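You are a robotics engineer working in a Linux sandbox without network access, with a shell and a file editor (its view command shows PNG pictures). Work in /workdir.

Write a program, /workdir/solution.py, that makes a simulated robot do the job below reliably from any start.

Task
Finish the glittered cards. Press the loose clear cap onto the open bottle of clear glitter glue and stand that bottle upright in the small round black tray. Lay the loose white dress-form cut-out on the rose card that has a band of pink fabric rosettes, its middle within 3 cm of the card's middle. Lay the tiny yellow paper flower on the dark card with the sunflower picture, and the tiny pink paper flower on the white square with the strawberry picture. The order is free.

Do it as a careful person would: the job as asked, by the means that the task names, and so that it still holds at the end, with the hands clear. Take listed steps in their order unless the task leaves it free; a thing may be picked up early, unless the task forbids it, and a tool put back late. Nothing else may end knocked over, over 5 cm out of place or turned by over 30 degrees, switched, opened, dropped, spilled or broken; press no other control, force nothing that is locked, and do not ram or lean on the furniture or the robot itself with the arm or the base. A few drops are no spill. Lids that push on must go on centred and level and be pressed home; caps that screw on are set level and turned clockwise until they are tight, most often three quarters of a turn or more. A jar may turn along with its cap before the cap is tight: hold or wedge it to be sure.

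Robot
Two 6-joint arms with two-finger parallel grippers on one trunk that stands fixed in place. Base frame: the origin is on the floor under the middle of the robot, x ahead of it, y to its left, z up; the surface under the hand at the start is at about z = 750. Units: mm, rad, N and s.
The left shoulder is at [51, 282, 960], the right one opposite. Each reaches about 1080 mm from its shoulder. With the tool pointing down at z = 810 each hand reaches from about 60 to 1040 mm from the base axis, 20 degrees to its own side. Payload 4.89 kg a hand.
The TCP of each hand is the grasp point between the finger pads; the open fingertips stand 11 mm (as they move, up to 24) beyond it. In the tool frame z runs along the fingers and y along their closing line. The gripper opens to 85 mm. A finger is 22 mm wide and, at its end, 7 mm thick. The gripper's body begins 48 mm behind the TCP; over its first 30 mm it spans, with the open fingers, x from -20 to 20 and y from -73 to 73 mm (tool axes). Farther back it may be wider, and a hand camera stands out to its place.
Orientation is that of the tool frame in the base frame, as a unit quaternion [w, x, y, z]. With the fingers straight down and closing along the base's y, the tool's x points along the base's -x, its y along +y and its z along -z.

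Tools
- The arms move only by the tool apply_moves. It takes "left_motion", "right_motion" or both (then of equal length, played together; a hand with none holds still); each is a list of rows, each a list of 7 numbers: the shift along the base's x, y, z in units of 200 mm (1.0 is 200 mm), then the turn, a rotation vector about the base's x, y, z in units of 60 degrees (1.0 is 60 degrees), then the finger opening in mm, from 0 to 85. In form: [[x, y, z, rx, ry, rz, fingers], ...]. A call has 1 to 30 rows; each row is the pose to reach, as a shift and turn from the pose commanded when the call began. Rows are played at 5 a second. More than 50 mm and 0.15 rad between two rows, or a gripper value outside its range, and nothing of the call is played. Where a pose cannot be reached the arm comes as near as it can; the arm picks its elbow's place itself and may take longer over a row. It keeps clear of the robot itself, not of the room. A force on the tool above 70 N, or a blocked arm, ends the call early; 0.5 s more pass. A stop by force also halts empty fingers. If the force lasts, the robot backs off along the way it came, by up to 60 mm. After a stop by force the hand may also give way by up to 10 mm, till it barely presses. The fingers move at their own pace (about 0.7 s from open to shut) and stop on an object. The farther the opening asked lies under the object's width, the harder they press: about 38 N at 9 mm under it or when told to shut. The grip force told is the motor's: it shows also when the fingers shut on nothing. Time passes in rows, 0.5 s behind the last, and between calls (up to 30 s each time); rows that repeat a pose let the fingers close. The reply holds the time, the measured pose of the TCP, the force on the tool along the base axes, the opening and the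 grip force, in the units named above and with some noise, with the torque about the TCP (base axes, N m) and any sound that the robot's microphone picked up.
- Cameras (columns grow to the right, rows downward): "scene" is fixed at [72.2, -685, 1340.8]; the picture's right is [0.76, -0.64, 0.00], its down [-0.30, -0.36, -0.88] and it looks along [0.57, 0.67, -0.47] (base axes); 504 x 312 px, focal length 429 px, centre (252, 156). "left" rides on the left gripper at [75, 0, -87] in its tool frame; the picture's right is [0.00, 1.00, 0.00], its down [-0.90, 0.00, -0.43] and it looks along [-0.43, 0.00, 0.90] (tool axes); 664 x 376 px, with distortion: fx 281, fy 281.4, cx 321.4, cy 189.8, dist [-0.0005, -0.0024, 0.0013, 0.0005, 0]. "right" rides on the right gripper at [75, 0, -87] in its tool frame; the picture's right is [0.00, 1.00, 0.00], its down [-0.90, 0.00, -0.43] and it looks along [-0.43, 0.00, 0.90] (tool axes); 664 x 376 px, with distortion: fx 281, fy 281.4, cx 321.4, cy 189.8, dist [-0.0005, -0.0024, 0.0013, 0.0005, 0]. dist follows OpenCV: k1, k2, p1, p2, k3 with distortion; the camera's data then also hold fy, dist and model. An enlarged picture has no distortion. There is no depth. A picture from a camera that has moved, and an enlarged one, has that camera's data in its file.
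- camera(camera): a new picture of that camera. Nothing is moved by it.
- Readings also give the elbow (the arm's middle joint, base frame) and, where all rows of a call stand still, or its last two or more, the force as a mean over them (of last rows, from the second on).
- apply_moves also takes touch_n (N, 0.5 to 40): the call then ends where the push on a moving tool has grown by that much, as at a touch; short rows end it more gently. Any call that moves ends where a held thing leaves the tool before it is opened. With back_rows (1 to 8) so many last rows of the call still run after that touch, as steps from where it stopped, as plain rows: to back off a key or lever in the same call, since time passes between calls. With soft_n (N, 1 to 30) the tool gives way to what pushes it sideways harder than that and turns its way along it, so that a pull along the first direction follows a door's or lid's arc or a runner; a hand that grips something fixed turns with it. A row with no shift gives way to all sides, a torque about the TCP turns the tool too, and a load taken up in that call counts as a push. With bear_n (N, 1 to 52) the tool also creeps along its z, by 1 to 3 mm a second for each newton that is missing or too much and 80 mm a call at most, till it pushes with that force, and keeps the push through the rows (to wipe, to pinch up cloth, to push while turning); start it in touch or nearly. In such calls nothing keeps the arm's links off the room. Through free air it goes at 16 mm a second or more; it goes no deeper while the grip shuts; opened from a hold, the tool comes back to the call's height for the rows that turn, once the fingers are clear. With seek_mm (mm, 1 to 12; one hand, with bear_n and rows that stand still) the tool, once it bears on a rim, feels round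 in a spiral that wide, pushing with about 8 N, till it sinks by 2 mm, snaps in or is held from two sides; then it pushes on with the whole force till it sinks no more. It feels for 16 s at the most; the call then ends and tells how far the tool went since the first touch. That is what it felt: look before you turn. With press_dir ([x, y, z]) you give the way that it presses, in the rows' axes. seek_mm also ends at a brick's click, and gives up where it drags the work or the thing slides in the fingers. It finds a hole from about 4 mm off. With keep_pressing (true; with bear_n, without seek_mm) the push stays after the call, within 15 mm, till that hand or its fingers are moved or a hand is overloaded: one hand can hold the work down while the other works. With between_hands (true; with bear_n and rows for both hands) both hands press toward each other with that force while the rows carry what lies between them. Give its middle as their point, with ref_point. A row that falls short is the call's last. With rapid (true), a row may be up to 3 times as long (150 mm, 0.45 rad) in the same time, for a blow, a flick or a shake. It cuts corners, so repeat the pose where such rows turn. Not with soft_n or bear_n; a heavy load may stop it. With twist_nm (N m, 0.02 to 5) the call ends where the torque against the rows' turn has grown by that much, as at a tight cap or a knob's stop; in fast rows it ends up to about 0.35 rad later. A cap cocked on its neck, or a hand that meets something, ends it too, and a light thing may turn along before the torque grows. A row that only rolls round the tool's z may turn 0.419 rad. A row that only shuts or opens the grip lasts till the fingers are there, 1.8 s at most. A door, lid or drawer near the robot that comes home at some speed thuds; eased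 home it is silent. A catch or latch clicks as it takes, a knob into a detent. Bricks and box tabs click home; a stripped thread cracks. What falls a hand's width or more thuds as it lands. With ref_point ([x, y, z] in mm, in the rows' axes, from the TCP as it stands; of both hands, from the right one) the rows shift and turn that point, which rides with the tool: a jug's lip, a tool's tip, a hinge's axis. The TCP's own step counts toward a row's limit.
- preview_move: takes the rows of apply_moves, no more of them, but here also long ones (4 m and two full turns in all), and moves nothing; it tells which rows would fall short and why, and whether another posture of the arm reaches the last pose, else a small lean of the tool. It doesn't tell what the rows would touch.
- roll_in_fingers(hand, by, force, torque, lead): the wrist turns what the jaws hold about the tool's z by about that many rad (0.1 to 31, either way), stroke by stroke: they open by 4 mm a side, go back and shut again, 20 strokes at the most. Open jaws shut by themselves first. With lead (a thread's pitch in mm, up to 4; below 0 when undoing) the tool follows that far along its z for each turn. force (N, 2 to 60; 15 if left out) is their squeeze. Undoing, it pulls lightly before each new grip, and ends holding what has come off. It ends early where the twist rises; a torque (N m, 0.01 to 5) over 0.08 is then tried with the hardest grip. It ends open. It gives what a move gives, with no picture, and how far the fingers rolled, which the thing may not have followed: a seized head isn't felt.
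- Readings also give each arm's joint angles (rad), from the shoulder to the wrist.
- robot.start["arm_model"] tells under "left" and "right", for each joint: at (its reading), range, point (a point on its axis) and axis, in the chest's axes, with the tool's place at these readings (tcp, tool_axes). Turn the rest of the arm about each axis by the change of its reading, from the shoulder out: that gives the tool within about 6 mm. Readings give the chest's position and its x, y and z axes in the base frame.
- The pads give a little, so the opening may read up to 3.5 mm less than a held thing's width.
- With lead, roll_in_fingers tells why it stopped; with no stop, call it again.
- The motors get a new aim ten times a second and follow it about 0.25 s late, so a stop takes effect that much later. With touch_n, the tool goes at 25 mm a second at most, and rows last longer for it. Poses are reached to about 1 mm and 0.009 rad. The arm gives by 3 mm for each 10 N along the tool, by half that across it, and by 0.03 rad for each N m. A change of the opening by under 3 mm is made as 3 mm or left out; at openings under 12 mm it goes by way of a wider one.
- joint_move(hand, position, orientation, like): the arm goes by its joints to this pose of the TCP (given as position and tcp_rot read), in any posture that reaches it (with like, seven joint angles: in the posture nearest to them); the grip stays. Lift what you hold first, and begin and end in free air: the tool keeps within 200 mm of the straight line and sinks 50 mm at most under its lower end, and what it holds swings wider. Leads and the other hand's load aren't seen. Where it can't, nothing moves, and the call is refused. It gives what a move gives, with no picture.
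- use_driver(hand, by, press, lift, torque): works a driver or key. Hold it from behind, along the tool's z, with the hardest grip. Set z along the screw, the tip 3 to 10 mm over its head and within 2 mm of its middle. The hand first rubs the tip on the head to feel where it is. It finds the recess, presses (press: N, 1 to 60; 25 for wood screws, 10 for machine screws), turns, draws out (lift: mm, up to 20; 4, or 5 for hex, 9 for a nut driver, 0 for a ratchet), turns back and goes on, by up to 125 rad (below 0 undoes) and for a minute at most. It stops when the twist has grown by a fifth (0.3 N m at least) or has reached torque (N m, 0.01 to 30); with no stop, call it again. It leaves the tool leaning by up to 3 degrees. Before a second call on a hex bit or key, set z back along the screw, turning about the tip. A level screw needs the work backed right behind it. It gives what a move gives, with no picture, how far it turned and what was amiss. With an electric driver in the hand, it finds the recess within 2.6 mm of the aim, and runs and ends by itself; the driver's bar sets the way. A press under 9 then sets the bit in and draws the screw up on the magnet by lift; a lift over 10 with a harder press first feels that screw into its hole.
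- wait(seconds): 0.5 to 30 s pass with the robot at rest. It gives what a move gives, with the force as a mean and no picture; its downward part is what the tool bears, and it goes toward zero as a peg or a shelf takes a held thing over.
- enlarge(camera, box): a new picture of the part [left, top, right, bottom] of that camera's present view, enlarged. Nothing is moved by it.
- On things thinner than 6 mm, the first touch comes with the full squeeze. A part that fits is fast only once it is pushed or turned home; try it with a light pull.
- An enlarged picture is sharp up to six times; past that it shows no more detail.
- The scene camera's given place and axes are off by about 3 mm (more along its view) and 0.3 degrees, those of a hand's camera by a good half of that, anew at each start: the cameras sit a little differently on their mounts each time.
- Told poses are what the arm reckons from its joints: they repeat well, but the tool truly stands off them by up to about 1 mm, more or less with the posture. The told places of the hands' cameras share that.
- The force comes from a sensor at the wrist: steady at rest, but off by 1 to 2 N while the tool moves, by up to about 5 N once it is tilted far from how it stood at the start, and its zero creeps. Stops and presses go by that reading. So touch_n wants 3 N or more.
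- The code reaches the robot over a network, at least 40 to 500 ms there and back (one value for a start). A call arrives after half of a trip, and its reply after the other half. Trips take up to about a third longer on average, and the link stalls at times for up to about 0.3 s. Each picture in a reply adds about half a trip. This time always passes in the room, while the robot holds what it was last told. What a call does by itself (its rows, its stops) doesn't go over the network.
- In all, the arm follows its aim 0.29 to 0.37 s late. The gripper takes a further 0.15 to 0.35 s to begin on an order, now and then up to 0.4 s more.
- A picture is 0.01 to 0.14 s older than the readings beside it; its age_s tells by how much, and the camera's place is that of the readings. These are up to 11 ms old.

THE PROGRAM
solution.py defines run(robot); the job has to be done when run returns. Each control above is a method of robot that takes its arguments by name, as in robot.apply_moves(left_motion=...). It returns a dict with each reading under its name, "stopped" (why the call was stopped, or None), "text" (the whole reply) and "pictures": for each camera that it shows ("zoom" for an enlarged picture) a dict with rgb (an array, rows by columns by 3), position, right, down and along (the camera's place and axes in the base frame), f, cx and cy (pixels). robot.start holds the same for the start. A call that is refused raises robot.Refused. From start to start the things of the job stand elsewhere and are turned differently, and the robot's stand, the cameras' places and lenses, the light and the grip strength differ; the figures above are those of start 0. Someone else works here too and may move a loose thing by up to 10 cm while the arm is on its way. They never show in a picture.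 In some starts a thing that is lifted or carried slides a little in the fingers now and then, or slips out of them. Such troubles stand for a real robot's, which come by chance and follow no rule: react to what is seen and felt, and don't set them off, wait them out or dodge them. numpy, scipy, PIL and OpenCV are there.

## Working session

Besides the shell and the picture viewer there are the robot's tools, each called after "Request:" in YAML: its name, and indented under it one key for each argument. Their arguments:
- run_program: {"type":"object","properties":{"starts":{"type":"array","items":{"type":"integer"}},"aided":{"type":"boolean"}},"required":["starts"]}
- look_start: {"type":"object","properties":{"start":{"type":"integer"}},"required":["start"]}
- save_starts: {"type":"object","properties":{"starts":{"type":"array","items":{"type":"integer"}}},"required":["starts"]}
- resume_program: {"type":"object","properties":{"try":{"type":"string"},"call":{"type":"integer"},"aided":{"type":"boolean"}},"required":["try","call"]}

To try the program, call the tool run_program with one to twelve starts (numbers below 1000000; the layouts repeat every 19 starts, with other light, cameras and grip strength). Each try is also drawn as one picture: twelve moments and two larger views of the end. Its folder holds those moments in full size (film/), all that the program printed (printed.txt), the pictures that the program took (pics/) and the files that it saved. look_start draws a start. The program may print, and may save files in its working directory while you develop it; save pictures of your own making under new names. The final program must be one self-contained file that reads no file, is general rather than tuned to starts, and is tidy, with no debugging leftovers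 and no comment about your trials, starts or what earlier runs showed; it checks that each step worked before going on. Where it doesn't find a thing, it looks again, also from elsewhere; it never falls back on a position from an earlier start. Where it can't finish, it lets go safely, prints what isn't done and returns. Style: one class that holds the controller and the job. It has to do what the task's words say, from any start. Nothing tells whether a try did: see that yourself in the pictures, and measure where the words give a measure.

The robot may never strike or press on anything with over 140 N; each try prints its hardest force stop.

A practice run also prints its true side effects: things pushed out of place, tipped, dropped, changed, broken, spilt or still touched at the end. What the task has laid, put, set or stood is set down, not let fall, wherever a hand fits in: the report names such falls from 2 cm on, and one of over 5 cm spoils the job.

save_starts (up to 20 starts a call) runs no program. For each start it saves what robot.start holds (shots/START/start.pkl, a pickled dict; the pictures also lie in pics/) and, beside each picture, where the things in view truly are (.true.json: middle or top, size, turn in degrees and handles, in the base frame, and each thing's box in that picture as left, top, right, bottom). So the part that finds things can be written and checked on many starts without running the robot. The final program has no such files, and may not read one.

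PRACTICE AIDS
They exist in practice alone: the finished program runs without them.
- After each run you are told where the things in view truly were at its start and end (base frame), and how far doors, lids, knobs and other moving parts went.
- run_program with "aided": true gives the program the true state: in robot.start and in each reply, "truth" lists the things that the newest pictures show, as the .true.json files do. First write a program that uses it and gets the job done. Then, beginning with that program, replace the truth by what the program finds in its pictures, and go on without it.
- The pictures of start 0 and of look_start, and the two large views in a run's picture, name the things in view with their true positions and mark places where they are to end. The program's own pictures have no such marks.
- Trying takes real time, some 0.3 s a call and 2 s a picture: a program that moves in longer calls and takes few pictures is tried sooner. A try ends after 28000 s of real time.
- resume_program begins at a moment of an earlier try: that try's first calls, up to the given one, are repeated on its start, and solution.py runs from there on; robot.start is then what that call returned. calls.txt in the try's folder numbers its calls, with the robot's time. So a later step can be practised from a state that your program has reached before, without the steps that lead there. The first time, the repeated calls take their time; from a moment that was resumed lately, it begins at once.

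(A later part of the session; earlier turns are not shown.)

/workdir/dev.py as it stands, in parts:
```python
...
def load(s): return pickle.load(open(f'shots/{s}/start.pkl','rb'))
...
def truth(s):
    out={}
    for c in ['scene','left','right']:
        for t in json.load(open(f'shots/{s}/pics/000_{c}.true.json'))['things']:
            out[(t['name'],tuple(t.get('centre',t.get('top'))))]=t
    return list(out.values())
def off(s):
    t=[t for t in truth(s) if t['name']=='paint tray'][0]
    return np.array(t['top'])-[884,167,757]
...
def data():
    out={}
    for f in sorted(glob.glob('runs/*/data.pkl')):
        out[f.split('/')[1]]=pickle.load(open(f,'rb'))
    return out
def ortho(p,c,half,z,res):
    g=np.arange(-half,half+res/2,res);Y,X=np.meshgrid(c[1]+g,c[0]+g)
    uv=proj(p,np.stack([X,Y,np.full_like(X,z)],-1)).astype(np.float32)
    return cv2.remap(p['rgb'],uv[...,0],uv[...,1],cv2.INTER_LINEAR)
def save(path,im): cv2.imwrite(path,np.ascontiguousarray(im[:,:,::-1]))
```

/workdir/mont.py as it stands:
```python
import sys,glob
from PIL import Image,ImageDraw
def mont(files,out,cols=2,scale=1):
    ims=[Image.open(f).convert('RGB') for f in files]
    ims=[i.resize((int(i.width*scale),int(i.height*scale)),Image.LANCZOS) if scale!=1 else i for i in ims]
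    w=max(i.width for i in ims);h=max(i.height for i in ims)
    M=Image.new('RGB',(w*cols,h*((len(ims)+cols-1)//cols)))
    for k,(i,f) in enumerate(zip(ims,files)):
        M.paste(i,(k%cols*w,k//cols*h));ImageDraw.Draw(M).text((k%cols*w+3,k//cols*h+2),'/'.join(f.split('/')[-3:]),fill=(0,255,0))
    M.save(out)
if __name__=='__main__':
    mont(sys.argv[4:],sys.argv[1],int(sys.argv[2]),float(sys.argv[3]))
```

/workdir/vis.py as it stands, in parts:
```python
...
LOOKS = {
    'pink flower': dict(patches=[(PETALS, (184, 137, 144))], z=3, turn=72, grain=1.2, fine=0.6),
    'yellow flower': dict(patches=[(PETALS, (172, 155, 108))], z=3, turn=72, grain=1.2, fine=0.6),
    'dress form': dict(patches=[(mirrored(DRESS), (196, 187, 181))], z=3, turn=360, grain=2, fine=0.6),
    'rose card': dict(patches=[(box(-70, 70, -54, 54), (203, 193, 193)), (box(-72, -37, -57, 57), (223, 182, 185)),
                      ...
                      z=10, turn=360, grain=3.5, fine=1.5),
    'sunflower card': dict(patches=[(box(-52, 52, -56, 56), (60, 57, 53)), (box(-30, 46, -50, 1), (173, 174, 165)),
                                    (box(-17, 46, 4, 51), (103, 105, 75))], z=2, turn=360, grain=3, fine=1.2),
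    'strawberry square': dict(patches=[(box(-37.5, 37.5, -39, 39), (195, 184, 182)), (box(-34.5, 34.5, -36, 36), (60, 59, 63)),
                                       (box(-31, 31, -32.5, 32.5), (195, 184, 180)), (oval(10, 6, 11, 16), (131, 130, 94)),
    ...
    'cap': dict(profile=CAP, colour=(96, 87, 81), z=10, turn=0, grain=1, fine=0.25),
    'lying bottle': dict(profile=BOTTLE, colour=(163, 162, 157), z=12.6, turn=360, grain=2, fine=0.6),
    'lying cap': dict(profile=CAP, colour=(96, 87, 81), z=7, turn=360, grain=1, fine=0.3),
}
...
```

View /tmp/a.png

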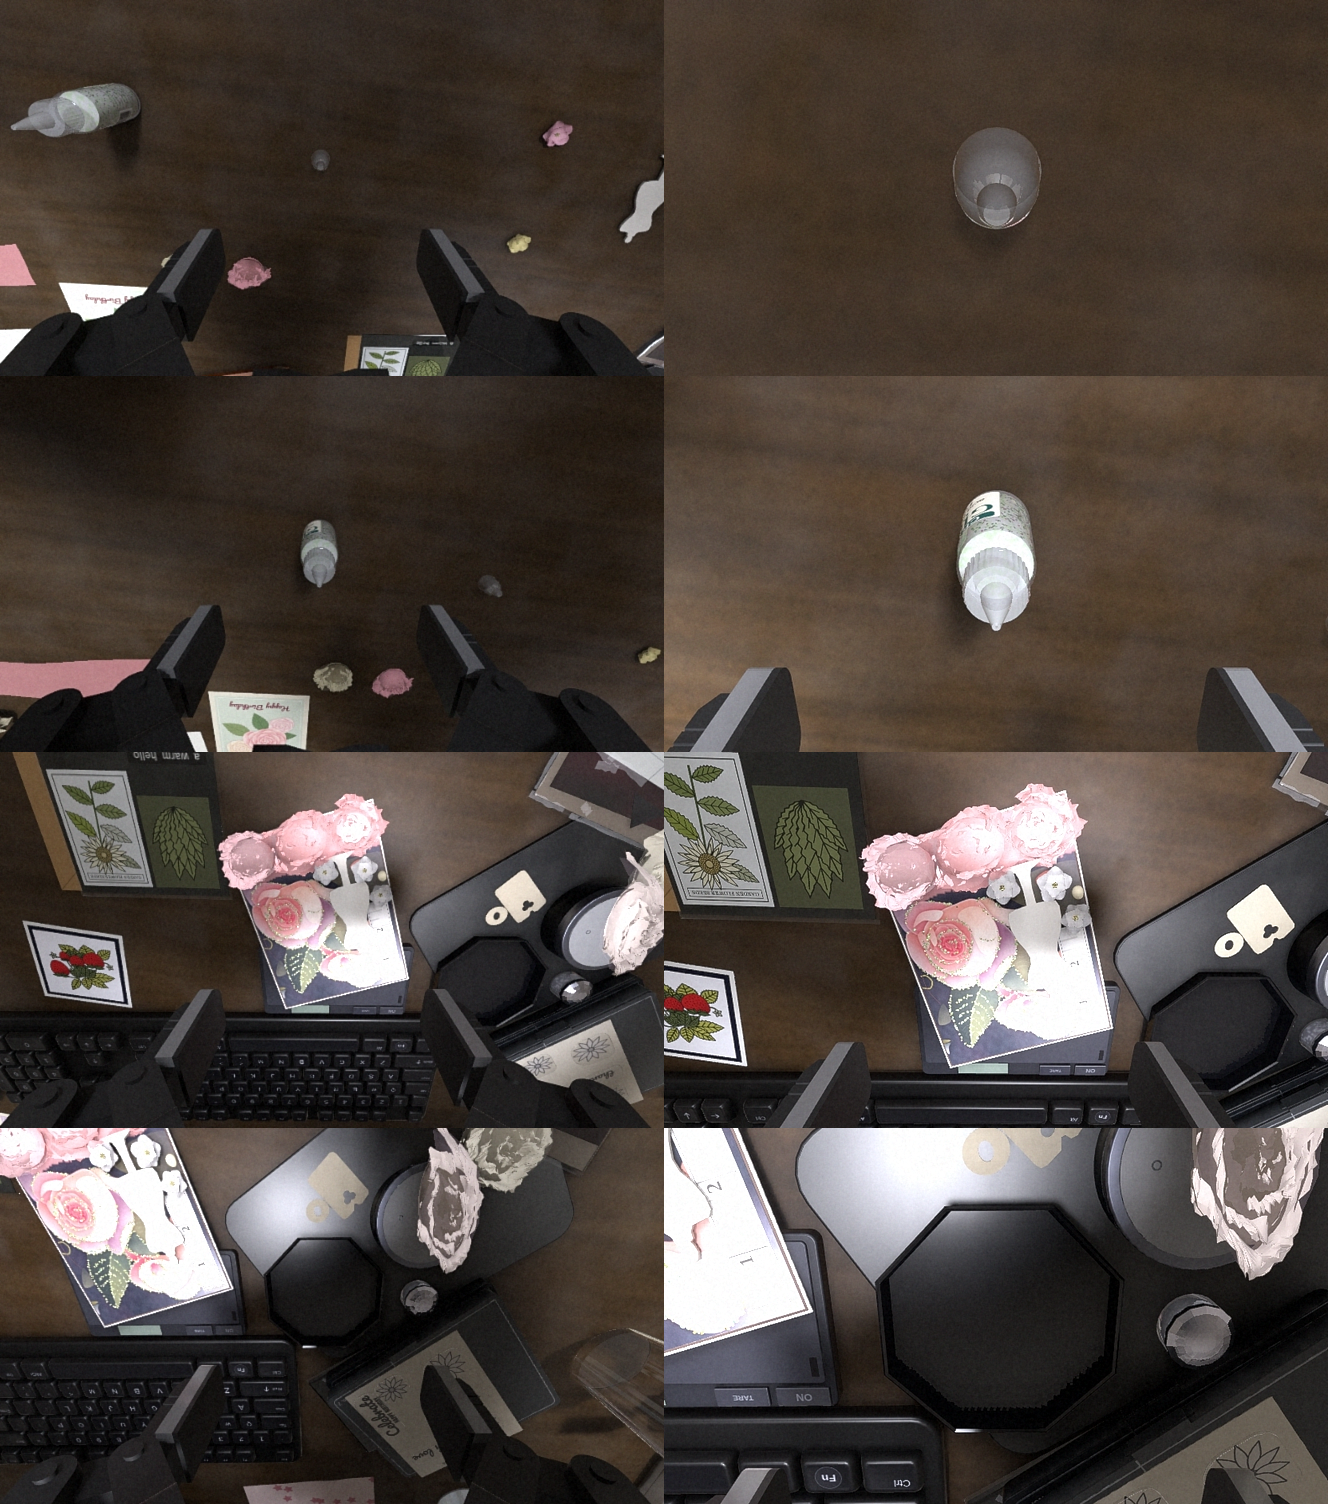

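```bash
cd /workdir && cat > /tmp/m1.py <<'E'
import sys;sys.path.insert(0,'/workdir')
from dev import *
D=data()
rows=[]
for tag,hand,k,half,z in [('far','left','tray',80,763),('far:tray','left','tray',80,763),('hover:tray','left','tray',80,763),('far','left','rose',100,760),('far:rose','left','rose',100,760)]:
    row=[]
    for r,(P,log) in D.items():
        p=[p for t,h,g,p in log if t==tag and h==hand][0]
        im=ortho(p,P[k],half,z,half/80)
        if k=='tray': im=(255*(im/255.)**0.6).astype(np.uint8)
        row.append(im)
    rows.append(np.hstack(row))
save('/tmp/a.png',np.vstack(rows))
for s in range(19):
    o=off(s);B=[t for t in truth(s) if t['name']=='glitter glue bottle' and t['centre'][0]<700]
    st=load(s)
    print(s,o,B[0]['centre'] if B else None, st['left_position'],st['right_position'],st['left_finger_gap'],st['left_tcp_rot'])
E
python3 /tmp/m1.py; ls runs/003_start0/pics runs/004_start0/pics runs/005_start0/pics | tr '\n' ' '
```

```text
0 [0. 0. 0.] [467.0, -156.0, 791.0] [645.9, 248.9, 1034.6] [648.4, -409.9, 1049.5] 85.1 [0.0, 0.001, 1.0, 0.0]
1 [-100.  100.    0.] [356.0, -245.0, 791.0] [591.2, 247.7, 1060.8] [502.1, -248.7, 1067.9] 85.1 [0.0, -0.001, 1.0, 0.0]
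2 [-50.   0.   0.] [372.0, -241.0, 791.0] [690.3, 200.2, 1009.6] [660.4, -441.0, 1042.9] 85.3 [0.001, 0.001, 1.0, 0.0]
3 [-100.    0.    0.] [467.0, -186.0, 791.0] [535.9, 165.2, 1105.2] [588.7, -411.4, 1103.5] 85.2 [0.0, 0.001, 1.0, 0.0]
4 [-100.    0.    0.] [322.0, -160.0, 791.0] [547.6, 118.4, 1062.5] [537.4, -366.6, 1047.1] 85.3 [0.0, 0.0, 1.0, 0.0]
5 [ -50. -100.    0.] [414.0, -372.0, 791.0] [557.8, 52.3, 1097.0] [477.3, -463.1, 1056.2] 85.1 [0.0, 0.0, 1.0, 0.0]
6 [-100.  -50.    0.] [464.0, -351.0, 791.0] [591.8, 70.3, 1014.6] [534.5, -484.7, 1067.6] 85.2 [0.001, -0.001, 1.0, -0.001]
7 [-100.    0.    0.] [376.0, -86.0, 791.0] [525.1, 197.2, 1060.4] [547.8, -258.4, 1066.5] 85.1 [0.0, 0.0, 1.0, 0.0]
8 [-50.  50.   0.] [312.0, -228.0, 791.0] [532.5, 177.0, 1100.7] [640.4, -379.2, 1073.2] 85.2 [0.0, -0.001, 1.0, -0.001]
9 [-50. 100.   0.] [459.0, 133.0, 791.0] [645.5, 367.1, 1075.8] [559.7, -197.0, 1014.0] 85.2 [0.0, 0.0, 1.0, 0.0]
10 [   0. -100.    0.] [543.0, -112.0, 791.0] [553.0, 91.5, 1048.3] [542.1, -363.3, 1049.9] 85.0 [0.0, 0.0, 1.0, 0.0]
11 [-100.  100.    0.] [349.0, -202.0, 791.0] [556.2, 227.6, 1110.1] [603.0, -284.6, 1044.6] 85.2 [0.0, 0.0, 1.0, 0.0]
12 [-100.  100.    0.] [404.0, -261.0, 791.0] [499.3, 253.9, 1115.4] [522.1, -204.1, 1076.0] 85.1 [-0.001, 0.0, 1.0, 0.0]
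13 [0. 0. 0.] [569.0, -202.0, 791.0] [521.0, 205.0, 1035.5] [625.9, -352.1, 1037.6] 85.2 [-0.001, -0.001, 1.0, -0.001]
14 [-50.  50.   0.] [418.0, -105.0, 791.0] [519.1, 210.9, 1100.4] [701.3, -365.9, 1009.9] 85.2 [0.0, 0.0, 1.0, 0.0]
15 [-50. -50.   0.] [402.0, -334.0, 791.0] [558.2, 50.4, 1022.1] [502.0, -364.0, 1114.1] 85.1 [0.0, 0.0, 1.0, 0.0]
16 [-100.  -50.    0.] [283.0, -249.0, 791.0] [641.8, 74.7, 1014.1] [611.2, -424.9, 1096.3] 85.2 [0.0, 0.001, 1.0, 0.0]
17 [ -50. -100.    0.] [330.0, -367.0, 791.0] [560.1, 21.8, 1032.4] [507.4, -357.3, 1084.4] 85.3 [0.0, 0.0, 1.0, 0.0]
18 [-100.  -50.    0.] [284.0, -274.0, 791.0] [548.9, 113.3, 1085.4] [556.7, -329.2, 1085.4] 85.2 [0.0, 0.0, 1.0, 0.0]
runs/003_start0/pics: 000_left.json 000_left.png 000_right.json 000_right.png 000_scene.json 000_scene.png 002_left.json 002_left.png 005_left.json 005_left.png 039_left.json 039_left.png 044_right.json 044_right.png 045_zoom.json 045_zoom.png 046_right.json 046_right.png 047_zoom.json 047_zoom.png 048_right.json 048_right.png 049_zoom.json 049_zoom.png 053_right.json 053_right.png 054_zoom.json 054_zoom.png 058_right.json 058_right.png 059_zoom.json 059_zoom.png  runs/004_start0/pics: 000_left.json 000_left.png 000_right.json 000_right.png 000_scene.json 000_scene.png 007_right.json 007_right.png 008_zoom.json 008_zoom.png 012_right.json 012_right.png 013_zoom.json 013_zoom.png 014_right.json 014_right.png 016_right.json 016_right.png 017_zoom.json 017_zoom.png 019_right.json 019_right.png 020_zoom.json 020_zoom.png 021_right.json 021_right.png 032_right.json 032_right.png 033_zoom.json 033_zoom.png 034_right.json 034_right.png 036_right.json 036_right.png 037_zoom.json 037_zoom.png 038_right.json 038_right.png 043_right.json 043_right.png 044_zoom.json 044_zoom.png 045_right.json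 045_right.png 054_right.json 054_right.png 055_zoom.json 055_zoom.png 056_right.json 056_right.png 064_right.json 064_right.png 075_left.json 075_left.png 076_zoom.json 076_zoom.png 077_left.json 077_left.png 081_left.json 081_left.png 084_left.json 084_left.png 091_left.json 091_left.png 094_left.json 094_left.png 100_left.json 100_left.png  runs/005_start0/pics: 000_left.json 000_left.png 000_right.json 000_right.png 000_scene.json 000_scene.png 007_right.json 007_right.png 008_zoom.json 008_zoom.png 012_right.json 012_right.png 013_zoom.json 013_zoom.png 014_right.json 014_right.png 016_right.json 016_right.png 017_zoom.json 017_zoom.png 019_right.json 019_right.png 020_zoom.json 020_zoom.png 021_right.json 021_right.png 032_right.json 032_right.png 033_zoom.json 033_zoom.png 034_right.json 034_right.png 037_right.json 037_right.png 038_zoom.json 038_zoom.png 039_right.json 039_right.png 044_right.json 044_right.png 045_zoom.json 045_zoom.png 046_right.json 046_right.png 055_right.json 055_right.png 056_zoom.json 056_zoom.png 057_right.json 057_right.png 066_right.json 066_right.png 074_right.json 074_right.png 075_zoom.json 075_zoom.png 083_right.json 083_right.png 089_left.json 089_left.png 090_zoom.json 090_zoom.png 093_left.json 093_left.png 097_left.json 097_left.png 103_left.json 103_left.png 
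```

View /tmp/a.png

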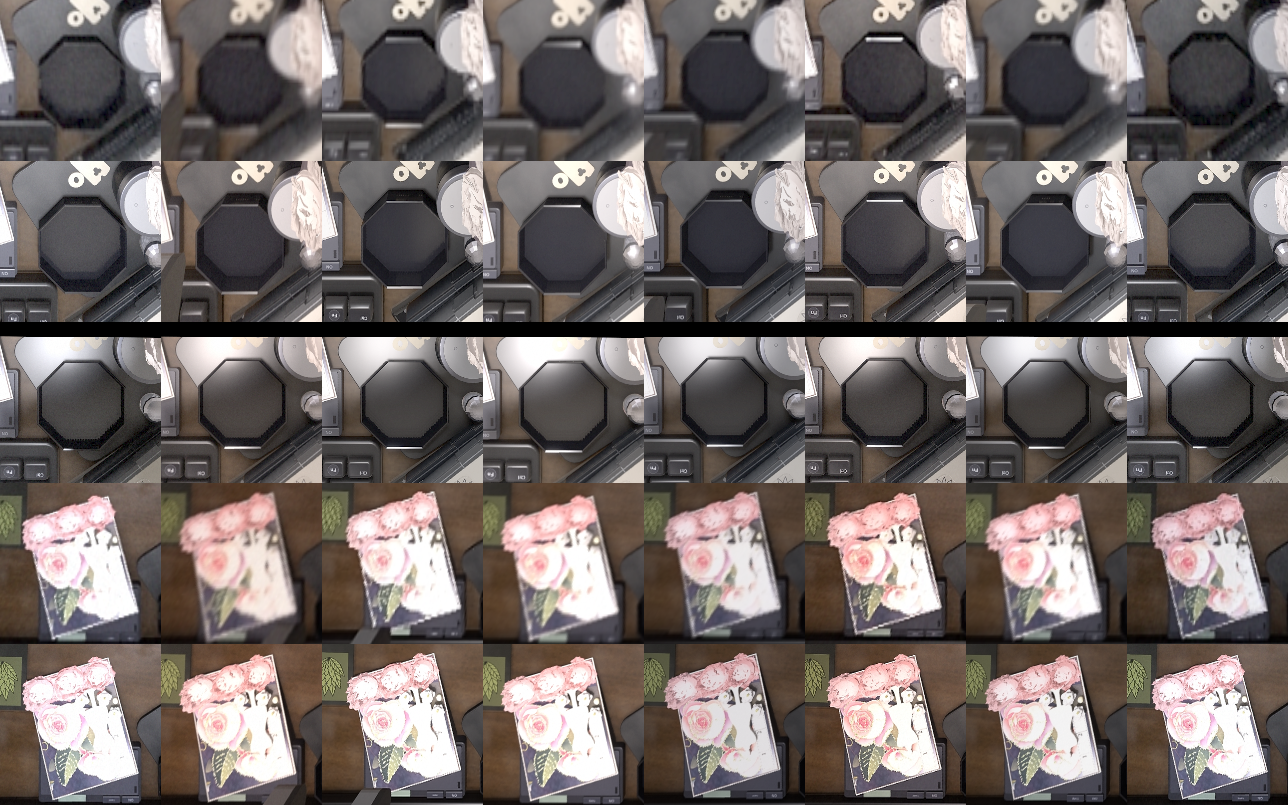

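```bash
cd /workdir && d=runs/005_start0/pics; python3 mont.py /tmp/a.png 3 0.7 $d/012_right.png $d/014_right.png $d/016_right.png $d/017_zoom.png $d/019_right.png $d/020_zoom.png $d/037_right.png $d/038_zoom.png $d/057_right.png $d/093_left.png $d/097_left.png $d/103_left.png; cat $d/016_right.json; cat $d/017_zoom.json; sed -n 80,120p runs/005_start0/printed.txt | cut -c1-200
```

```text
{"position": [422.7, -95.9, 937.5], "right": [0.7979, 0.6028, -0.0018], "down": [0.545, -0.7202, 0.4295], "along": [0.2576, -0.3436, -0.9031], "f": 281.0, "cx": 321.4, "cy": 189.8, "fy": 281.4, "dist": [-0.0005, -0.0024, 0.0013, 0.0005, 0], "model": "radial", "age_s": 0.115}{"position": [422.7, -95.9, 937.5], "right": [0.7979, 0.6028, -0.0018], "down": [0.545, -0.7202, 0.4295], "along": [0.2576, -0.3436, -0.9031], "f": 1008.3, "cx": 339.0, "cy": 46.3, "age_s": 0.112}
```

View /tmp/a.png

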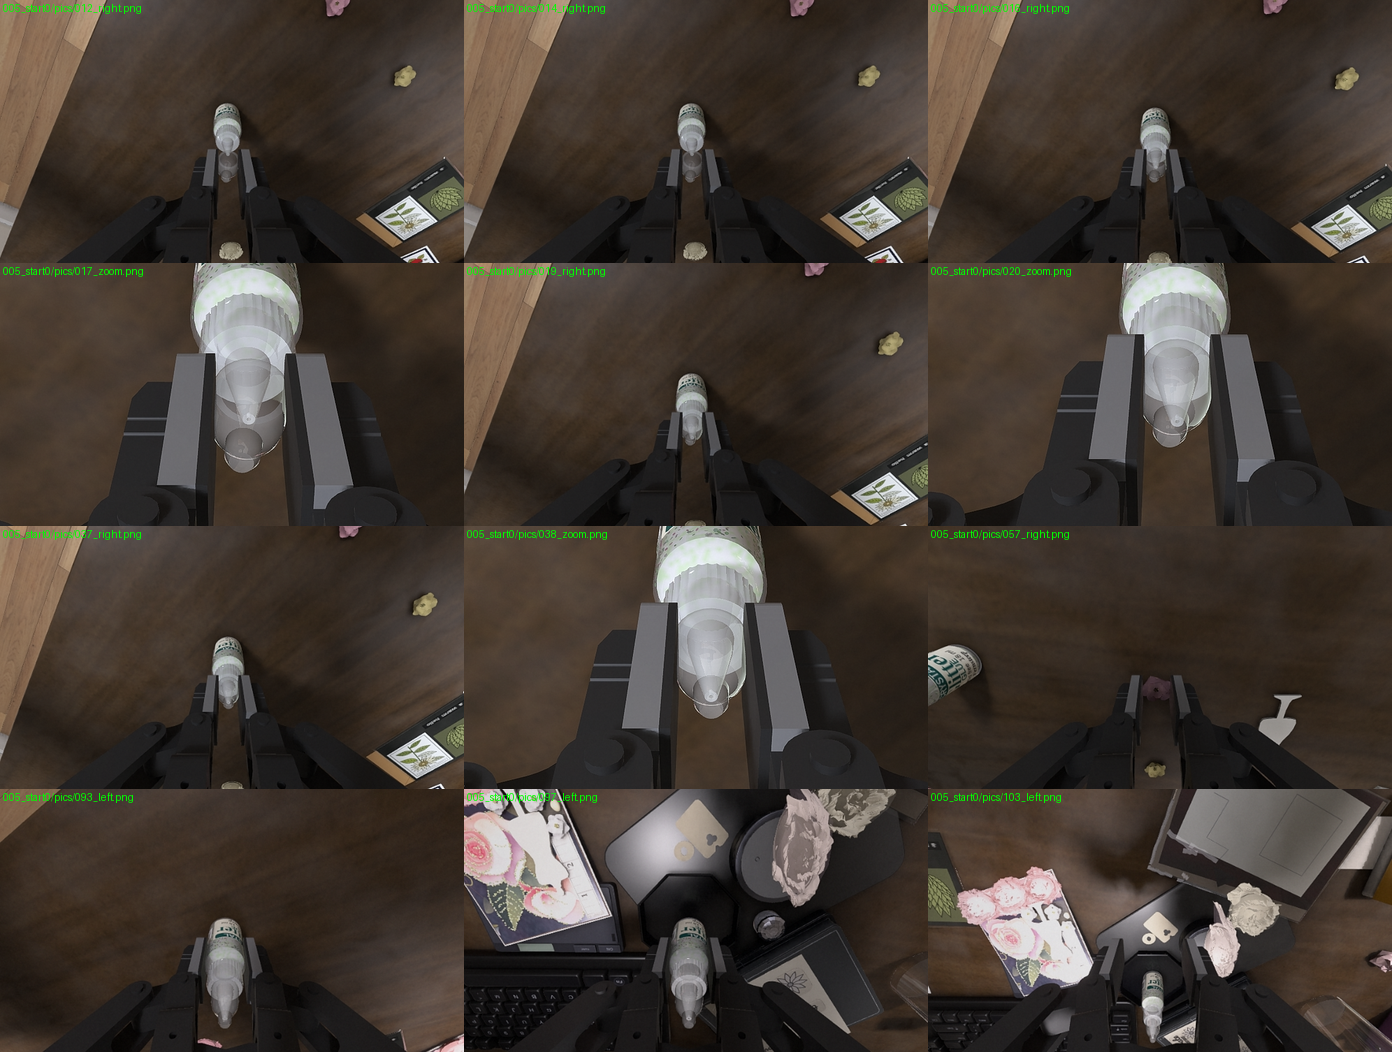

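```bash
cd /workdir && cat > part1.py <<'E'
"""Finish the glittered cards: cap the glue, stand it in the tray, and lay three trimmings on their cards.

Lengths are in mm and places in the base frame. Angles are in degrees unless they feed a sine.
"""
import cv2
import numpy as np
from scipy.spatial.transform import Rotation


def box(u0, u1, v0, v1):
    return np.array([[u0, v0], [u1, v0], [u1, v1], [u0, v1]], float)


def oval(u, v, ru, rv=None, corners=24):
    turn = (np.arange(corners) + 0.5) * 2 * np.pi / corners
    return np.stack([u + ru * np.cos(turn), v + (rv or ru) * np.sin(turn)], 1)


def mirrored(half):
    return np.vstack([half, np.array(half)[::-1] * [1, -1]])


def turned(points, angle):
    cos, sin = np.cos(np.radians(angle)), np.sin(np.radians(angle))
    return np.asarray(points, float) @ [[cos, sin], [-sin, cos]]


def wrapped(angle, period=360):
    return (angle + period / 2) % period - period / 2


DESK_Z = 750.0
DESK_COLOUR = (70, 54, 43)

# Shapes in a thing's own frame: outlines as (along, across), round things as (height, radius).
PETALS = oval(0, 0, 1, corners=30) * (9.2 + 1.1 * np.cos((np.arange(30) + 0.5) * np.pi / 3))[:, None]
DRESS = mirrored([(-42, 10.6), (-38, 4), (-30, 2.7), (-20, 2.7), (-18.5, 13.5), (-13, 14.7), (-4, 13.3), (4, 9.8),
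                  (10, 8.2), (14, 9), (20, 12), (25, 13.3), (30, 13), (31.5, 4.2), (36, 2.4), (42, 2.4)])
BOTTLE = [(0, 11.5), (1.5, 12.6), (44, 12.6), (50, 10), (63.5, 10), (65, 9), (65, 4.5), (68, 4.4), (82, 1.2)]
CAP = [(0, 7.1), (2, 6.9), (9, 6.7), (12, 5.8), (15.5, 3), (19, 2.9), (21, 1.9)]

# How each thing looks: coloured patches, or a profile and a colour. z is the height of its middle over the desk,
# turn the angle after which it looks the same, grain and fine the cell sizes for searching and measuring, size the
# width of a close look, and sure the score that counts as seen. hue makes its first colour stand out on any ground.
LOOKS = {
    'pink flower': dict(patches=[(PETALS, (184, 137, 144))], hue=1,
                        z=3, turn=72, grain=1.2, fine=0.6, size=70, sure=0.5),
    'yellow flower': dict(patches=[(PETALS, (172, 155, 108))], hue=1,
                          z=3, turn=72, grain=1.2, fine=0.6, size=70, sure=0.5),
    'dress form': dict(patches=[(DRESS, (196, 187, 181))], hue=0.5,
                       z=3, turn=360, grain=2, fine=0.8, size=130, sure=0.5),
    'rose card': dict(patches=[(box(-72, -37, -57, 57), (223, 182, 185)), (box(-37, 70, -54, 54), (203, 193, 193)),
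                               (oval(-7, -24, 26), (214, 172, 168)),
                               ([(15, -54), (70, -54), (70, -2), (45, -14), (25, -30)], (133, 130, 132))], hue=0.5,
                      z=10, turn=360, grain=3.5, fine=2, size=200, sure=0.4),
    'sunflower card': dict(patches=[(box(-52, 52, -56, 56), (60, 57, 53)), (box(-30, 46, -50, 1), (173, 174, 165)),
                                    (box(-17, 46, 4, 51), (103, 105, 75))],
                           z=2, turn=360, grain=3, fine=1.2, size=170, sure=0.5),
    'strawberry square': dict(patches=[(box(-37.5, 37.5, -39, 39), (195, 184, 182)),
                                       (box(-34.5, 34.5, -36, 36), (60, 59, 63)),
                                       (box(-31, 31, -32.5, 32.5), (195, 184, 180)),
                                       (oval(10, 6, 11, 16), (131, 130, 94)), (oval(-8, 6, 7, 17), (150, 67, 62))],
                              z=1, turn=360, grain=2.5, fine=1, size=130, sure=0.4),
    'tray': dict(patches=[(oval(0, 0, 46, corners=8), (28, 26, 27))],
                 z=13, turn=45, grain=2.5, fine=1.5, size=140, sure=0.4),
    'bottle': dict(profile=BOTTLE, colour=(163, 162, 157), z=41, turn=0, grain=1.5, fine=0.3, size=130, sure=0.55),
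    'cap': dict(profile=CAP, colour=(96, 87, 81), z=10, turn=0, grain=1, fine=0.25, size=65, sure=0.5),
    'lying bottle': dict(profile=BOTTLE, colour=(163, 162, 157),
                         z=12.6, turn=360, grain=2, fine=0.6, size=130, sure=0.55),
    'lying cap': dict(profile=CAP, colour=(96, 87, 81), z=7, turn=360, grain=1.2, fine=0.3, size=65, sure=0.5),
}


class CardFinisher:
    # ---------------------------------------------------------------- pictures

    @staticmethod
    def project(picture, points):
        """Pixels of points in space. The lenses' distortion is under a pixel where things are measured."""
        rays = np.asarray(points, float) - picture['position']
        depth = np.maximum(rays @ picture['along'], 1e-3)
        return np.stack([picture['cx'] + picture['f'] * (rays @ picture['right']) / depth,
                         picture['cy'] + picture.get('fy', picture['f']) * (rays @ picture['down']) / depth], -1)

    def top_view(self, picture, corner, shape, z, step):
        """The picture mapped onto a level grid, and which cells it shows past the fingers and their load."""
        x, y = np.mgrid[:shape[0], :shape[1]] * step
        points = np.stack([x + corner[0], y + corner[1], np.full(shape, z)], -1)
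        pixels = self.project(picture, points).astype(np.float32)
        rgb = picture['rgb'].astype(np.float32)
        shrink = step * picture['f'] / np.linalg.norm(points[shape[0] // 2, shape[1] // 2] - picture['position'])
        if shrink > 1.2:
            rgb = cv2.GaussianBlur(rgb, (0, 0), 0.4 * shrink)
        view = cv2.remap(rgb, pixels, None, cv2.INTER_LINEAR, borderMode=cv2.BORDER_REPLICATE)
        side = np.abs(pixels[..., 0] - picture['cx']) / picture['f']
        down = (pixels[..., 1] - picture['cy']) / picture['f']
        gap, load = picture['gap'], picture['load']
        outer = 0.0048 * gap + np.interp(down, [0.07, 0.12, 0.28, 0.31, 0.66], [0.06, 0.12, 0.17, 0.3, 0.85])
        hidden = (down > 0.06 + 0.0006 * gap) & (side < outer) & (side > (-1 if load else 0.0039 * gap))
        if load in ('bottle', 'dress form'):
            hidden |= (side < 0.13) & (down > -0.2)
        return view, ((pixels >= 0) & (pixels < rgb.shape[1::-1])).all(-1) & ~hidden

    @staticmethod
    def tint(rgb):
        """Red and blue against green, which brightness leaves alone."""
        rgb = np.log(np.asarray(rgb, np.float32) + 10)
        return rgb[..., ::2] - rgb[..., 1:2]

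    def edges(self, rgb, look, blur):
        """Directions in which the picture gets brighter or nearer to the thing's hue; faint slopes count less."""
        rgb = cv2.GaussianBlur(rgb, (0, 0), blur / 2)
        light = np.log(rgb.mean(-1) + 10)
        if 'hue' in look:
            light += look['hue'] * np.exp(-((self.tint(rgb) - self.tint(look['patches'][0][1])) ** 2).sum(-1) / 0.02)
        light = cv2.GaussianBlur(light, (0, 0), blur)
        slope = np.stack([cv2.Sobel(light, cv2.CV_32F, 0, 1), cv2.Sobel(light, cv2.CV_32F, 1, 0)], -1) / 8
        return slope / np.sqrt((slope ** 2).sum(-1, keepdims=True) + 0.04 ** 2)

    @staticmethod
    def outline(look, angle, eye):
        """The polygons, each with its colour's index, that a thing covers in a top view taken from eye."""
        if 'patches' in look:
            return [(turned(shape, angle), index) for index, (shape, _) in enumerate(look['patches'])]
        axes = Rotation.from_euler('yz', [90, angle], degrees=True) if look['turn'] else Rotation.identity()
        middle = look['profile'][-1][0] / 2
        rings = np.array([axes.apply(np.insert(oval(0, 0, radius), 2, height - middle, 1))
                          for height, radius in look['profile']])
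        flat = eye[:2] + (rings[..., :2] - eye[:2]) * (eye[2] / (eye[2] - rings[..., 2:]))
        return [(cv2.convexHull(np.vstack(pair).astype(np.float32))[:, 0], 0) for pair in zip(flat, flat[1:])]

    def template(self, look, angle, eye, step):
        """The thing's expected edges, the patch that each cell belongs to (0: none), and the patches' colours."""
        shapes = self.outline(look, angle, eye)
        half = int(max(np.abs(shape).max() for shape, _ in shapes) / step) + 4
        size = 2 * half + 1
        labels = np.zeros((3 * size, 3 * size), np.uint8)
        for shape, index in shapes:
            cv2.fillPoly(labels, [np.rint((shape[:, ::-1] / step + half) * 3 + 1).astype(np.int32)], index + 1)
        colours = [colour for _, colour in look['patches']] if 'patches' in look else [look['colour']]
        paint = cv2.resize(np.float32([DESK_COLOUR] + colours)[labels], (size, size), interpolation=cv2.INTER_AREA)
        edges = self.edges(paint, look, 0.5)
        edges *= (edges ** 2).sum(-1, keepdims=True)
        return edges / np.linalg.norm(edges, axis=-1).sum(), labels[1::3, 1::3], colours

    def likeness(self, form, patch, seen, labels, colours):
        """How well the colours in and round a matched outline suit the thing, from 0 to 1."""
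        inside = (labels > 0).astype(np.uint8)
        core = (cv2.erode(inside, np.ones((5, 5))) > 0) & seen
        rim = (cv2.dilate(inside, np.ones((7, 7))) > cv2.dilate(inside, np.ones((3, 3)))) & seen
        if not core.any() or not rim.any():
            return 0.0
        parts = [((labels == index + 1) & seen, colour) for index, colour in enumerate(colours)]
        miss = sum(((self.tint(patch[part].mean(0)) - self.tint(colour)) ** 2).sum() for part, colour in parts
                   if part.sum() > 8)
        light = np.log(patch.mean(-1) + 10)
        tint = self.tint(patch)
        self.info = dict(miss=miss, contrast=light[core].mean() - np.median(light[rim]), rough=light[core].std(), rimrough=light[rim].std(),
                         rimtint=np.linalg.norm(np.median(tint[rim], 0) - self.tint(DESK_COLOUR)), level=light[core].mean(),
                         same=(np.linalg.norm(tint[rim] - tint[core].mean(0), axis=-1) < 0.1).mean(), tintrough=np.linalg.norm(tint[core].std(0)))
        return np.exp(-miss / 0.05)

    def match(self, picture, form, xy, reach, step, angles, lift):
        """Places within reach of xy where the picture fits a form, the best first."""
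        look = LOOKS[form]
        z = DESK_Z + look['z'] + lift
        cells = np.rint(2 * np.broadcast_to(reach, 2) / step).astype(int) + 1
        low = xy - (cells // 2) * step
        pad = int(0.75 * look['size'] / step)
        view, seen = self.top_view(picture, low - pad * step, tuple(cells + 2 * pad), z, step)
        edges = self.edges(view, look, 1.0) * seen[..., None]
        tile = cells.max() if 'patches' in look else int(1100 / look['z'])
        found = []
        for first in np.array(list(np.ndindex(*-(-cells // tile)))) * tile:
            count = np.minimum(tile, cells - first)
            eye = picture['position'] - [*(low + (first + count // 2) * step), z]
            if 'profile' in look and np.hypot(*eye[:2]) > 1.5 * eye[2]:
                continue
            for angle in angles:
                model, labels, colours = self.template(look, angle, eye, step)
                size = len(model)
                a, b = first + pad - size // 2
                if min(a, b) < 0:
                    continue
                fits = cv2.matchTemplate(edges[a:a + count[0] + size - 1, b:b + count[1] + size - 1], model,
                                         cv2.TM_CCORR)
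                peaks = np.argwhere((fits > 0.2) & (fits >= cv2.dilate(fits, np.ones((9, 9)))))
                for p, q in sorted(peaks, key=lambda peak: -fits[tuple(peak)])[:max(5, 40 // len(angles))]:
                    window = np.s_[a + p:a + p + size, b + q:b + q + size]
                    shown = max(0.6, np.linalg.norm(model, axis=-1)[seen[window]].sum())
                    self.info = {}
                    score = fits[p, q] / shown * self.likeness(form, view[window], seen[window], labels, colours)
                    found.append(dict(form=form, xy=low + (first + (p, q)) * step, angle=angle, score=score, edge=fits[p, q] / shown, **self.info))
        distinct = []
        for one in sorted(found, key=lambda one: -one['score']):
            if all(np.linalg.norm(one['xy'] - other['xy']) > 15 for other in distinct):
                distinct.append(one)
        return distinct

    def search(self, picture, form, xy, reach, lift=0.0):
        look = LOOKS[form]
        stride = {0: 1, 45: 11.25, 72: 18, 360: 7.5 if look['size'] > 100 else 20}[look['turn']]
        return self.match(picture, form, xy, reach, look['grain'], np.arange(0, look['turn'] or 1, stride), lift)

    def refine(self, picture, rough, lift=0.0):
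        look = LOOKS[rough['form']]
        for step, reach, spread in ((look['grain'] * 0.6, 5, 3), (look['fine'], 2, 1)):
            angles = rough['angle'] + (spread * np.arange(-3, 4) if look['turn'] else np.zeros(1))
            rough = (self.match(picture, rough['form'], rough['xy'], reach, step, angles, lift) or [dict(rough, score=0)])[0]
        return rough
E
cat > ev2.py <<'E'
import sys,time
from dev import *
from part1 import *
D=data();v=CardFinisher()
K=[('pink flower','pink',0),('yellow flower','yellow',0),('dress form','dress',0),('rose card','rose',16),('sunflower card','sun',-2),('strawberry square','straw',-10),('tray','tray',0),('bottle','bottle',0),('cap','cap',0)]
F_=['score','edge','miss','contrast','rough','rimrough','rimtint','level','same','tintrough']
def row(f): return ' '.join('%5.2f'%f.get(k,0) for k in F_)
def rng(L): 
    return '\n'.join('     %s '%n+' '.join('%5.2f'%fn([f.get(k,0) for f in L]) for k in F_) for n,fn in (('min',min),('max',max)))
print('         '+' '.join(k[:5].rjust(5) for k in F_))
for name,k,ang in K:
    if len(sys.argv)>1 and k not in sys.argv: continue
    t0=time.time();n=0;T=[];fl=[];fine=[];err=[]
    for r,(P,log) in D.items():
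        o=P['tray']-[884,167,760];best=[]
        for t,h,g,p in log:
            p['gap']=g;p['load']=None
            if t in('near','far'):
                F=v.search(p,name,p['position'][:2]+([150,0] if t=='near' else [270,0]),(230,400));n+=1
                best+=[f for f in F if np.linalg.norm(f['xy']-P[k][:2])<14][:1]
                fl+=[dict(f,at=(f['xy']-o[:2]).astype(int).tolist()) for f in F if np.linalg.norm(f['xy']-P[k][:2])>=30][:2]
            elif t.endswith(':'+k):
                F=v.search(p,name,P[k][:2]+[4,-3],20)
                f=v.refine(p,F[0]) if F else dict(score=0)
                if f['score']<0.3: print('   weak',r,t,f['score']);continue
                fine.append(f)
                if t.startswith('hover'): err.append(np.round([*(f['xy']-P[k][:2]),wrapped(f['angle']-ang)],1).tolist())
        T.append(max(best,key=lambda f:f['score']) if best else {})
    print(name,'%.2fs'%((time.time()-t0)/n));print('  coarse\n'+rng(T));print('  fine\n'+rng(fine))
    shown=[]
    for f in sorted(fl,key=lambda f:-f['score']):
        if all(np.linalg.norm(np.array(f['at'])-s)>25 for s in shown) and len(shown)<4:
            shown.append(f['at']);print('   false',row(f),f['at'])
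E
time python3 ev2.py
```

```text
         score  edge  miss contr rough rimro rimti level  same tintr
pink flower 0.14s
  coarse
     min  0.93  0.95  0.00  0.96  0.10  0.07  0.03  4.70  0.00  0.01
     max  0.97  0.97  0.00  1.20  0.13  0.17  0.10  5.00  0.07  0.05
  fine
     min  0.64  0.87  0.00  1.10  0.11  0.09  0.01  5.15  0.01  0.03
     max  0.93  0.95  0.02  1.18  0.21  0.39  0.11  5.47  0.10  0.13
   false  0.76  0.77  0.00  0.22  0.02  0.34  0.25  5.11  0.87  0.01 [608, -270]
   false  0.75  0.81  0.00 -0.11  0.03  0.03  0.21  5.33  0.00  0.04 [829, 1]
   false  0.65  0.67  0.00  0.05  0.07  0.42  0.19  5.34  0.29  0.03 [747, 46]
   false  0.64  0.66  0.00 -0.03  0.06  0.42  0.20  5.32  0.48  0.02 [776, -13]
yellow flower 0.12s
  coarse
     min  0.89  0.94  0.00  0.68  0.07  0.10  0.03  4.65  0.00  0.01
     max  0.98  0.98  0.00  1.13  0.13  0.17  0.15  5.18  0.23  0.03
  fine
     min  0.71  0.93  0.00  0.78  0.10  0.12  0.03  5.08  0.00  0.03
     max  0.95  0.97  0.01  0.99  0.19  0.28  0.11  5.45  0.07  0.08
   false  0.71  0.77  0.00  0.16  0.10  0.24  0.15  4.79  0.59  0.02 [917, -324]
   false  0.60  0.66  0.00  0.67  0.14  0.40  0.18  5.33  0.45  0.04 [736, -662]
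   false  0.59  0.65  0.00  0.19  0.06  0.25  0.17  4.22  0.39  0.03 [752, -90]
   false  0.58  0.66  0.01  0.81  0.39  0.45  0.09  4.96  0.64  0.10 [745, -704]
   weak 006_start10 near:dress 0
dress form 0.60s
  coarse
     min  0.87  0.94  0.00  1.24  0.02  0.11  0.01  5.01  0.00  0.00
     max  0.97  0.97  0.00  1.33  0.04  0.17  0.09  5.35  0.01  0.01
  fine
     min  0.82  0.84  0.00  1.10  0.00  0.17  0.01  5.30  0.00  0.00
     max  0.96  0.98  0.00  1.29  0.05  0.24  0.09  5.58  0.24  0.02
   false  0.72  0.75  0.00  0.98  0.08  0.37  0.01  5.06  0.28  0.03 [594, -68]
   false  0.71  0.75  0.00  1.06  0.07  0.36  0.09  5.05  0.30  0.02 [609, -193]
   false  0.68  0.73  0.00  1.17  0.08  0.58  0.16  5.06  0.51  0.07 [961, -322]
   false  0.67  0.69  0.00  0.72  0.38  0.32  0.09  4.72  0.28  0.07 [541, -3]
   weak 006_start1 far:rose 0.25878182
rose card 0.41s
  coarse
     min  0.57  0.71  0.00  0.96  0.16  0.23  0.03  5.18  0.17  0.09
     max  0.70  0.79  0.02  1.05  0.24  0.42  0.21  5.39  0.31  0.12
  fine
     min  0.30  0.55  0.00  0.61  0.18  0.34  0.06  5.13  0.23  0.08
     max  0.69  0.71  0.04  0.98  0.34  0.55  0.23  5.47  0.39  0.15
   false  0.36  0.55  0.02  1.29  0.11  0.20  0.06  5.43  0.01  0.07 [694, -413]
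   false  0.33  0.62  0.03  1.11  0.15  0.45  0.30  4.90  0.62  0.02 [999, 276]
   false  0.29  0.67  0.04  1.31  0.07  0.21  0.05  5.44  0.03  0.01 [766, -528]
   false  0.29  0.46  0.02  1.09  0.55  0.77  0.19  4.80  0.61  0.11 [868, 45]
sunflower card 0.49s
  coarse
     min  0.60  0.74  0.00  0.18  0.45  0.20  0.01  4.40  0.00  0.12
     max  0.77  0.78  0.01  0.39  0.49  0.30  0.13  4.80  0.00  0.14
  fine
     min  0.68  0.88  0.00  0.09  0.50  0.21  0.01  4.50  0.00  0.14
     max  0.90  0.91  0.01  0.31  0.57  0.37  0.14  4.79  0.04  0.15
   false  0.74  0.82  0.01  1.20  0.40  0.45  0.02  5.05  0.31  0.05 [636, 452]
   false  0.50  0.54  0.00  0.96  0.32  0.45  0.03  4.83  0.25  0.06 [671, 233]
   false  0.46  0.60  0.01  1.27  0.15  0.58  0.06  5.40  0.22  0.08 [682, -409]
   false  0.32  0.46  0.02  0.86  0.33  0.31  0.06  4.83  0.16  0.10 [614, -33]
   weak 006_start3 far:straw 0.26176235
   weak 006_start3 hover:straw 0.2859094
strawberry square 0.43s
  coarse
     min  0.36  0.60  0.01  0.94  0.36  0.25  0.02  4.74  0.10  0.25
     max  0.56  0.64  0.03  1.16  0.42  0.40  0.08  5.07  0.26  0.33
  fine
     min  0.36  0.66  0.01  0.81  0.44  0.26  0.02  4.92  0.07  0.39
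     max  0.61  0.81  0.03  0.98  0.59  0.45  0.08  5.15  0.30  0.43
   false  0.00  0.26  0.34  0.43  0.21  0.58  0.18  5.27  0.54  0.08 [859, 58]
   false  0.00  0.22  0.33  0.43  0.56  0.17  0.03  4.28  0.85  0.15 [610, -304]
   false  0.00  0.26  0.35  0.19  0.10  0.42  0.15  5.36  0.41  0.09 [812, -5]
   false  0.00  0.23  0.35  0.11  0.19  0.51  0.15  5.30  0.35  0.10 [792, 26]
tray 0.07s
  coarse
     min  0.52  0.56  0.00 -0.65  0.14  0.45  0.22  3.28  0.06  0.02
     max  0.68  0.77  0.01 -0.15  0.22  0.63  0.32  3.72  0.78  0.05
  fine
     min  0.42  0.48  0.00 -0.44  0.19  0.55  0.20  3.22  0.15  0.02
     max  0.86  0.88  0.02  0.10  0.41  0.90  0.33  3.90  0.88  0.05
   false  0.60  0.61  0.00 -0.26  0.46  0.49  0.26  3.66  0.88  0.05 [921, 197]
   false  0.57  0.57  0.00 -0.87  0.50  0.51  0.26  4.29  0.79  0.06 [771, 216]
   false  0.56  0.56  0.00 -0.25  0.43  0.57  0.26  3.50  0.66  0.12 [902, 292]
   false  0.56  0.59  0.00 -0.37  0.33  0.30  0.31  3.12  0.97  0.03 [958, -187]
bottle 0.54s
  coarse
     min  0.84  0.84  0.00  0.97  0.10  0.11  0.04  4.79  0.00  0.02
     max  0.96  0.97  0.01  1.26  0.22  0.28  0.11  5.10  0.05  0.05
  fine
     min  0.39  0.40  0.00  0.75  0.15  0.09  0.02  4.92  0.00  0.04
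     max  0.94  0.96  0.01  1.43  0.33  0.46  0.13  5.46  0.43  0.12
   false  0.78  0.89  0.01  1.14  0.16  0.43  0.08  4.79  0.25  0.12 [888, -327]
   false  0.71  0.89  0.01  0.67  0.24  0.33  0.08  4.88  0.16  0.11 [895, -387]
   false  0.62  0.63  0.00  1.07  0.20  0.38  0.11  5.30  0.23  0.02 [528, 82]
   false  0.58  0.58  0.00  0.54  0.11  0.53  0.23  5.21  0.60  0.01 [676, 219]
cap 0.33s
  coarse
     min  0.77  0.77  0.00  0.49  0.09  0.04  0.02  4.39  0.00  0.02
     max  0.89  0.90  0.00  0.66  0.17  0.14  0.09  4.57  0.08  0.03
  fine
     min  0.70  0.73  0.00  0.41  0.14  0.08  0.02  4.59  0.00  0.03
     max  0.82  0.85  0.00  0.63  0.19  0.12  0.10  4.82  0.02  0.05
   false  0.79  0.81  0.00  0.78  0.16  0.44  0.18  4.97  0.72  0.02 [985, -320]
   false  0.77  0.80  0.00  0.93  0.21  0.49  0.18  4.93  0.94  0.01 [795, 235]
   false  0.75  0.75  0.00  0.82  0.12  0.53  0.19  4.64  0.81  0.02 [979, -345]
   false  0.74  0.75  0.00  0.71  0.07  0.29  0.17  4.76  1.00  0.03 [753, 210]
real	1m41.294s
user	1m40.815s
sys	0m0.812s
```

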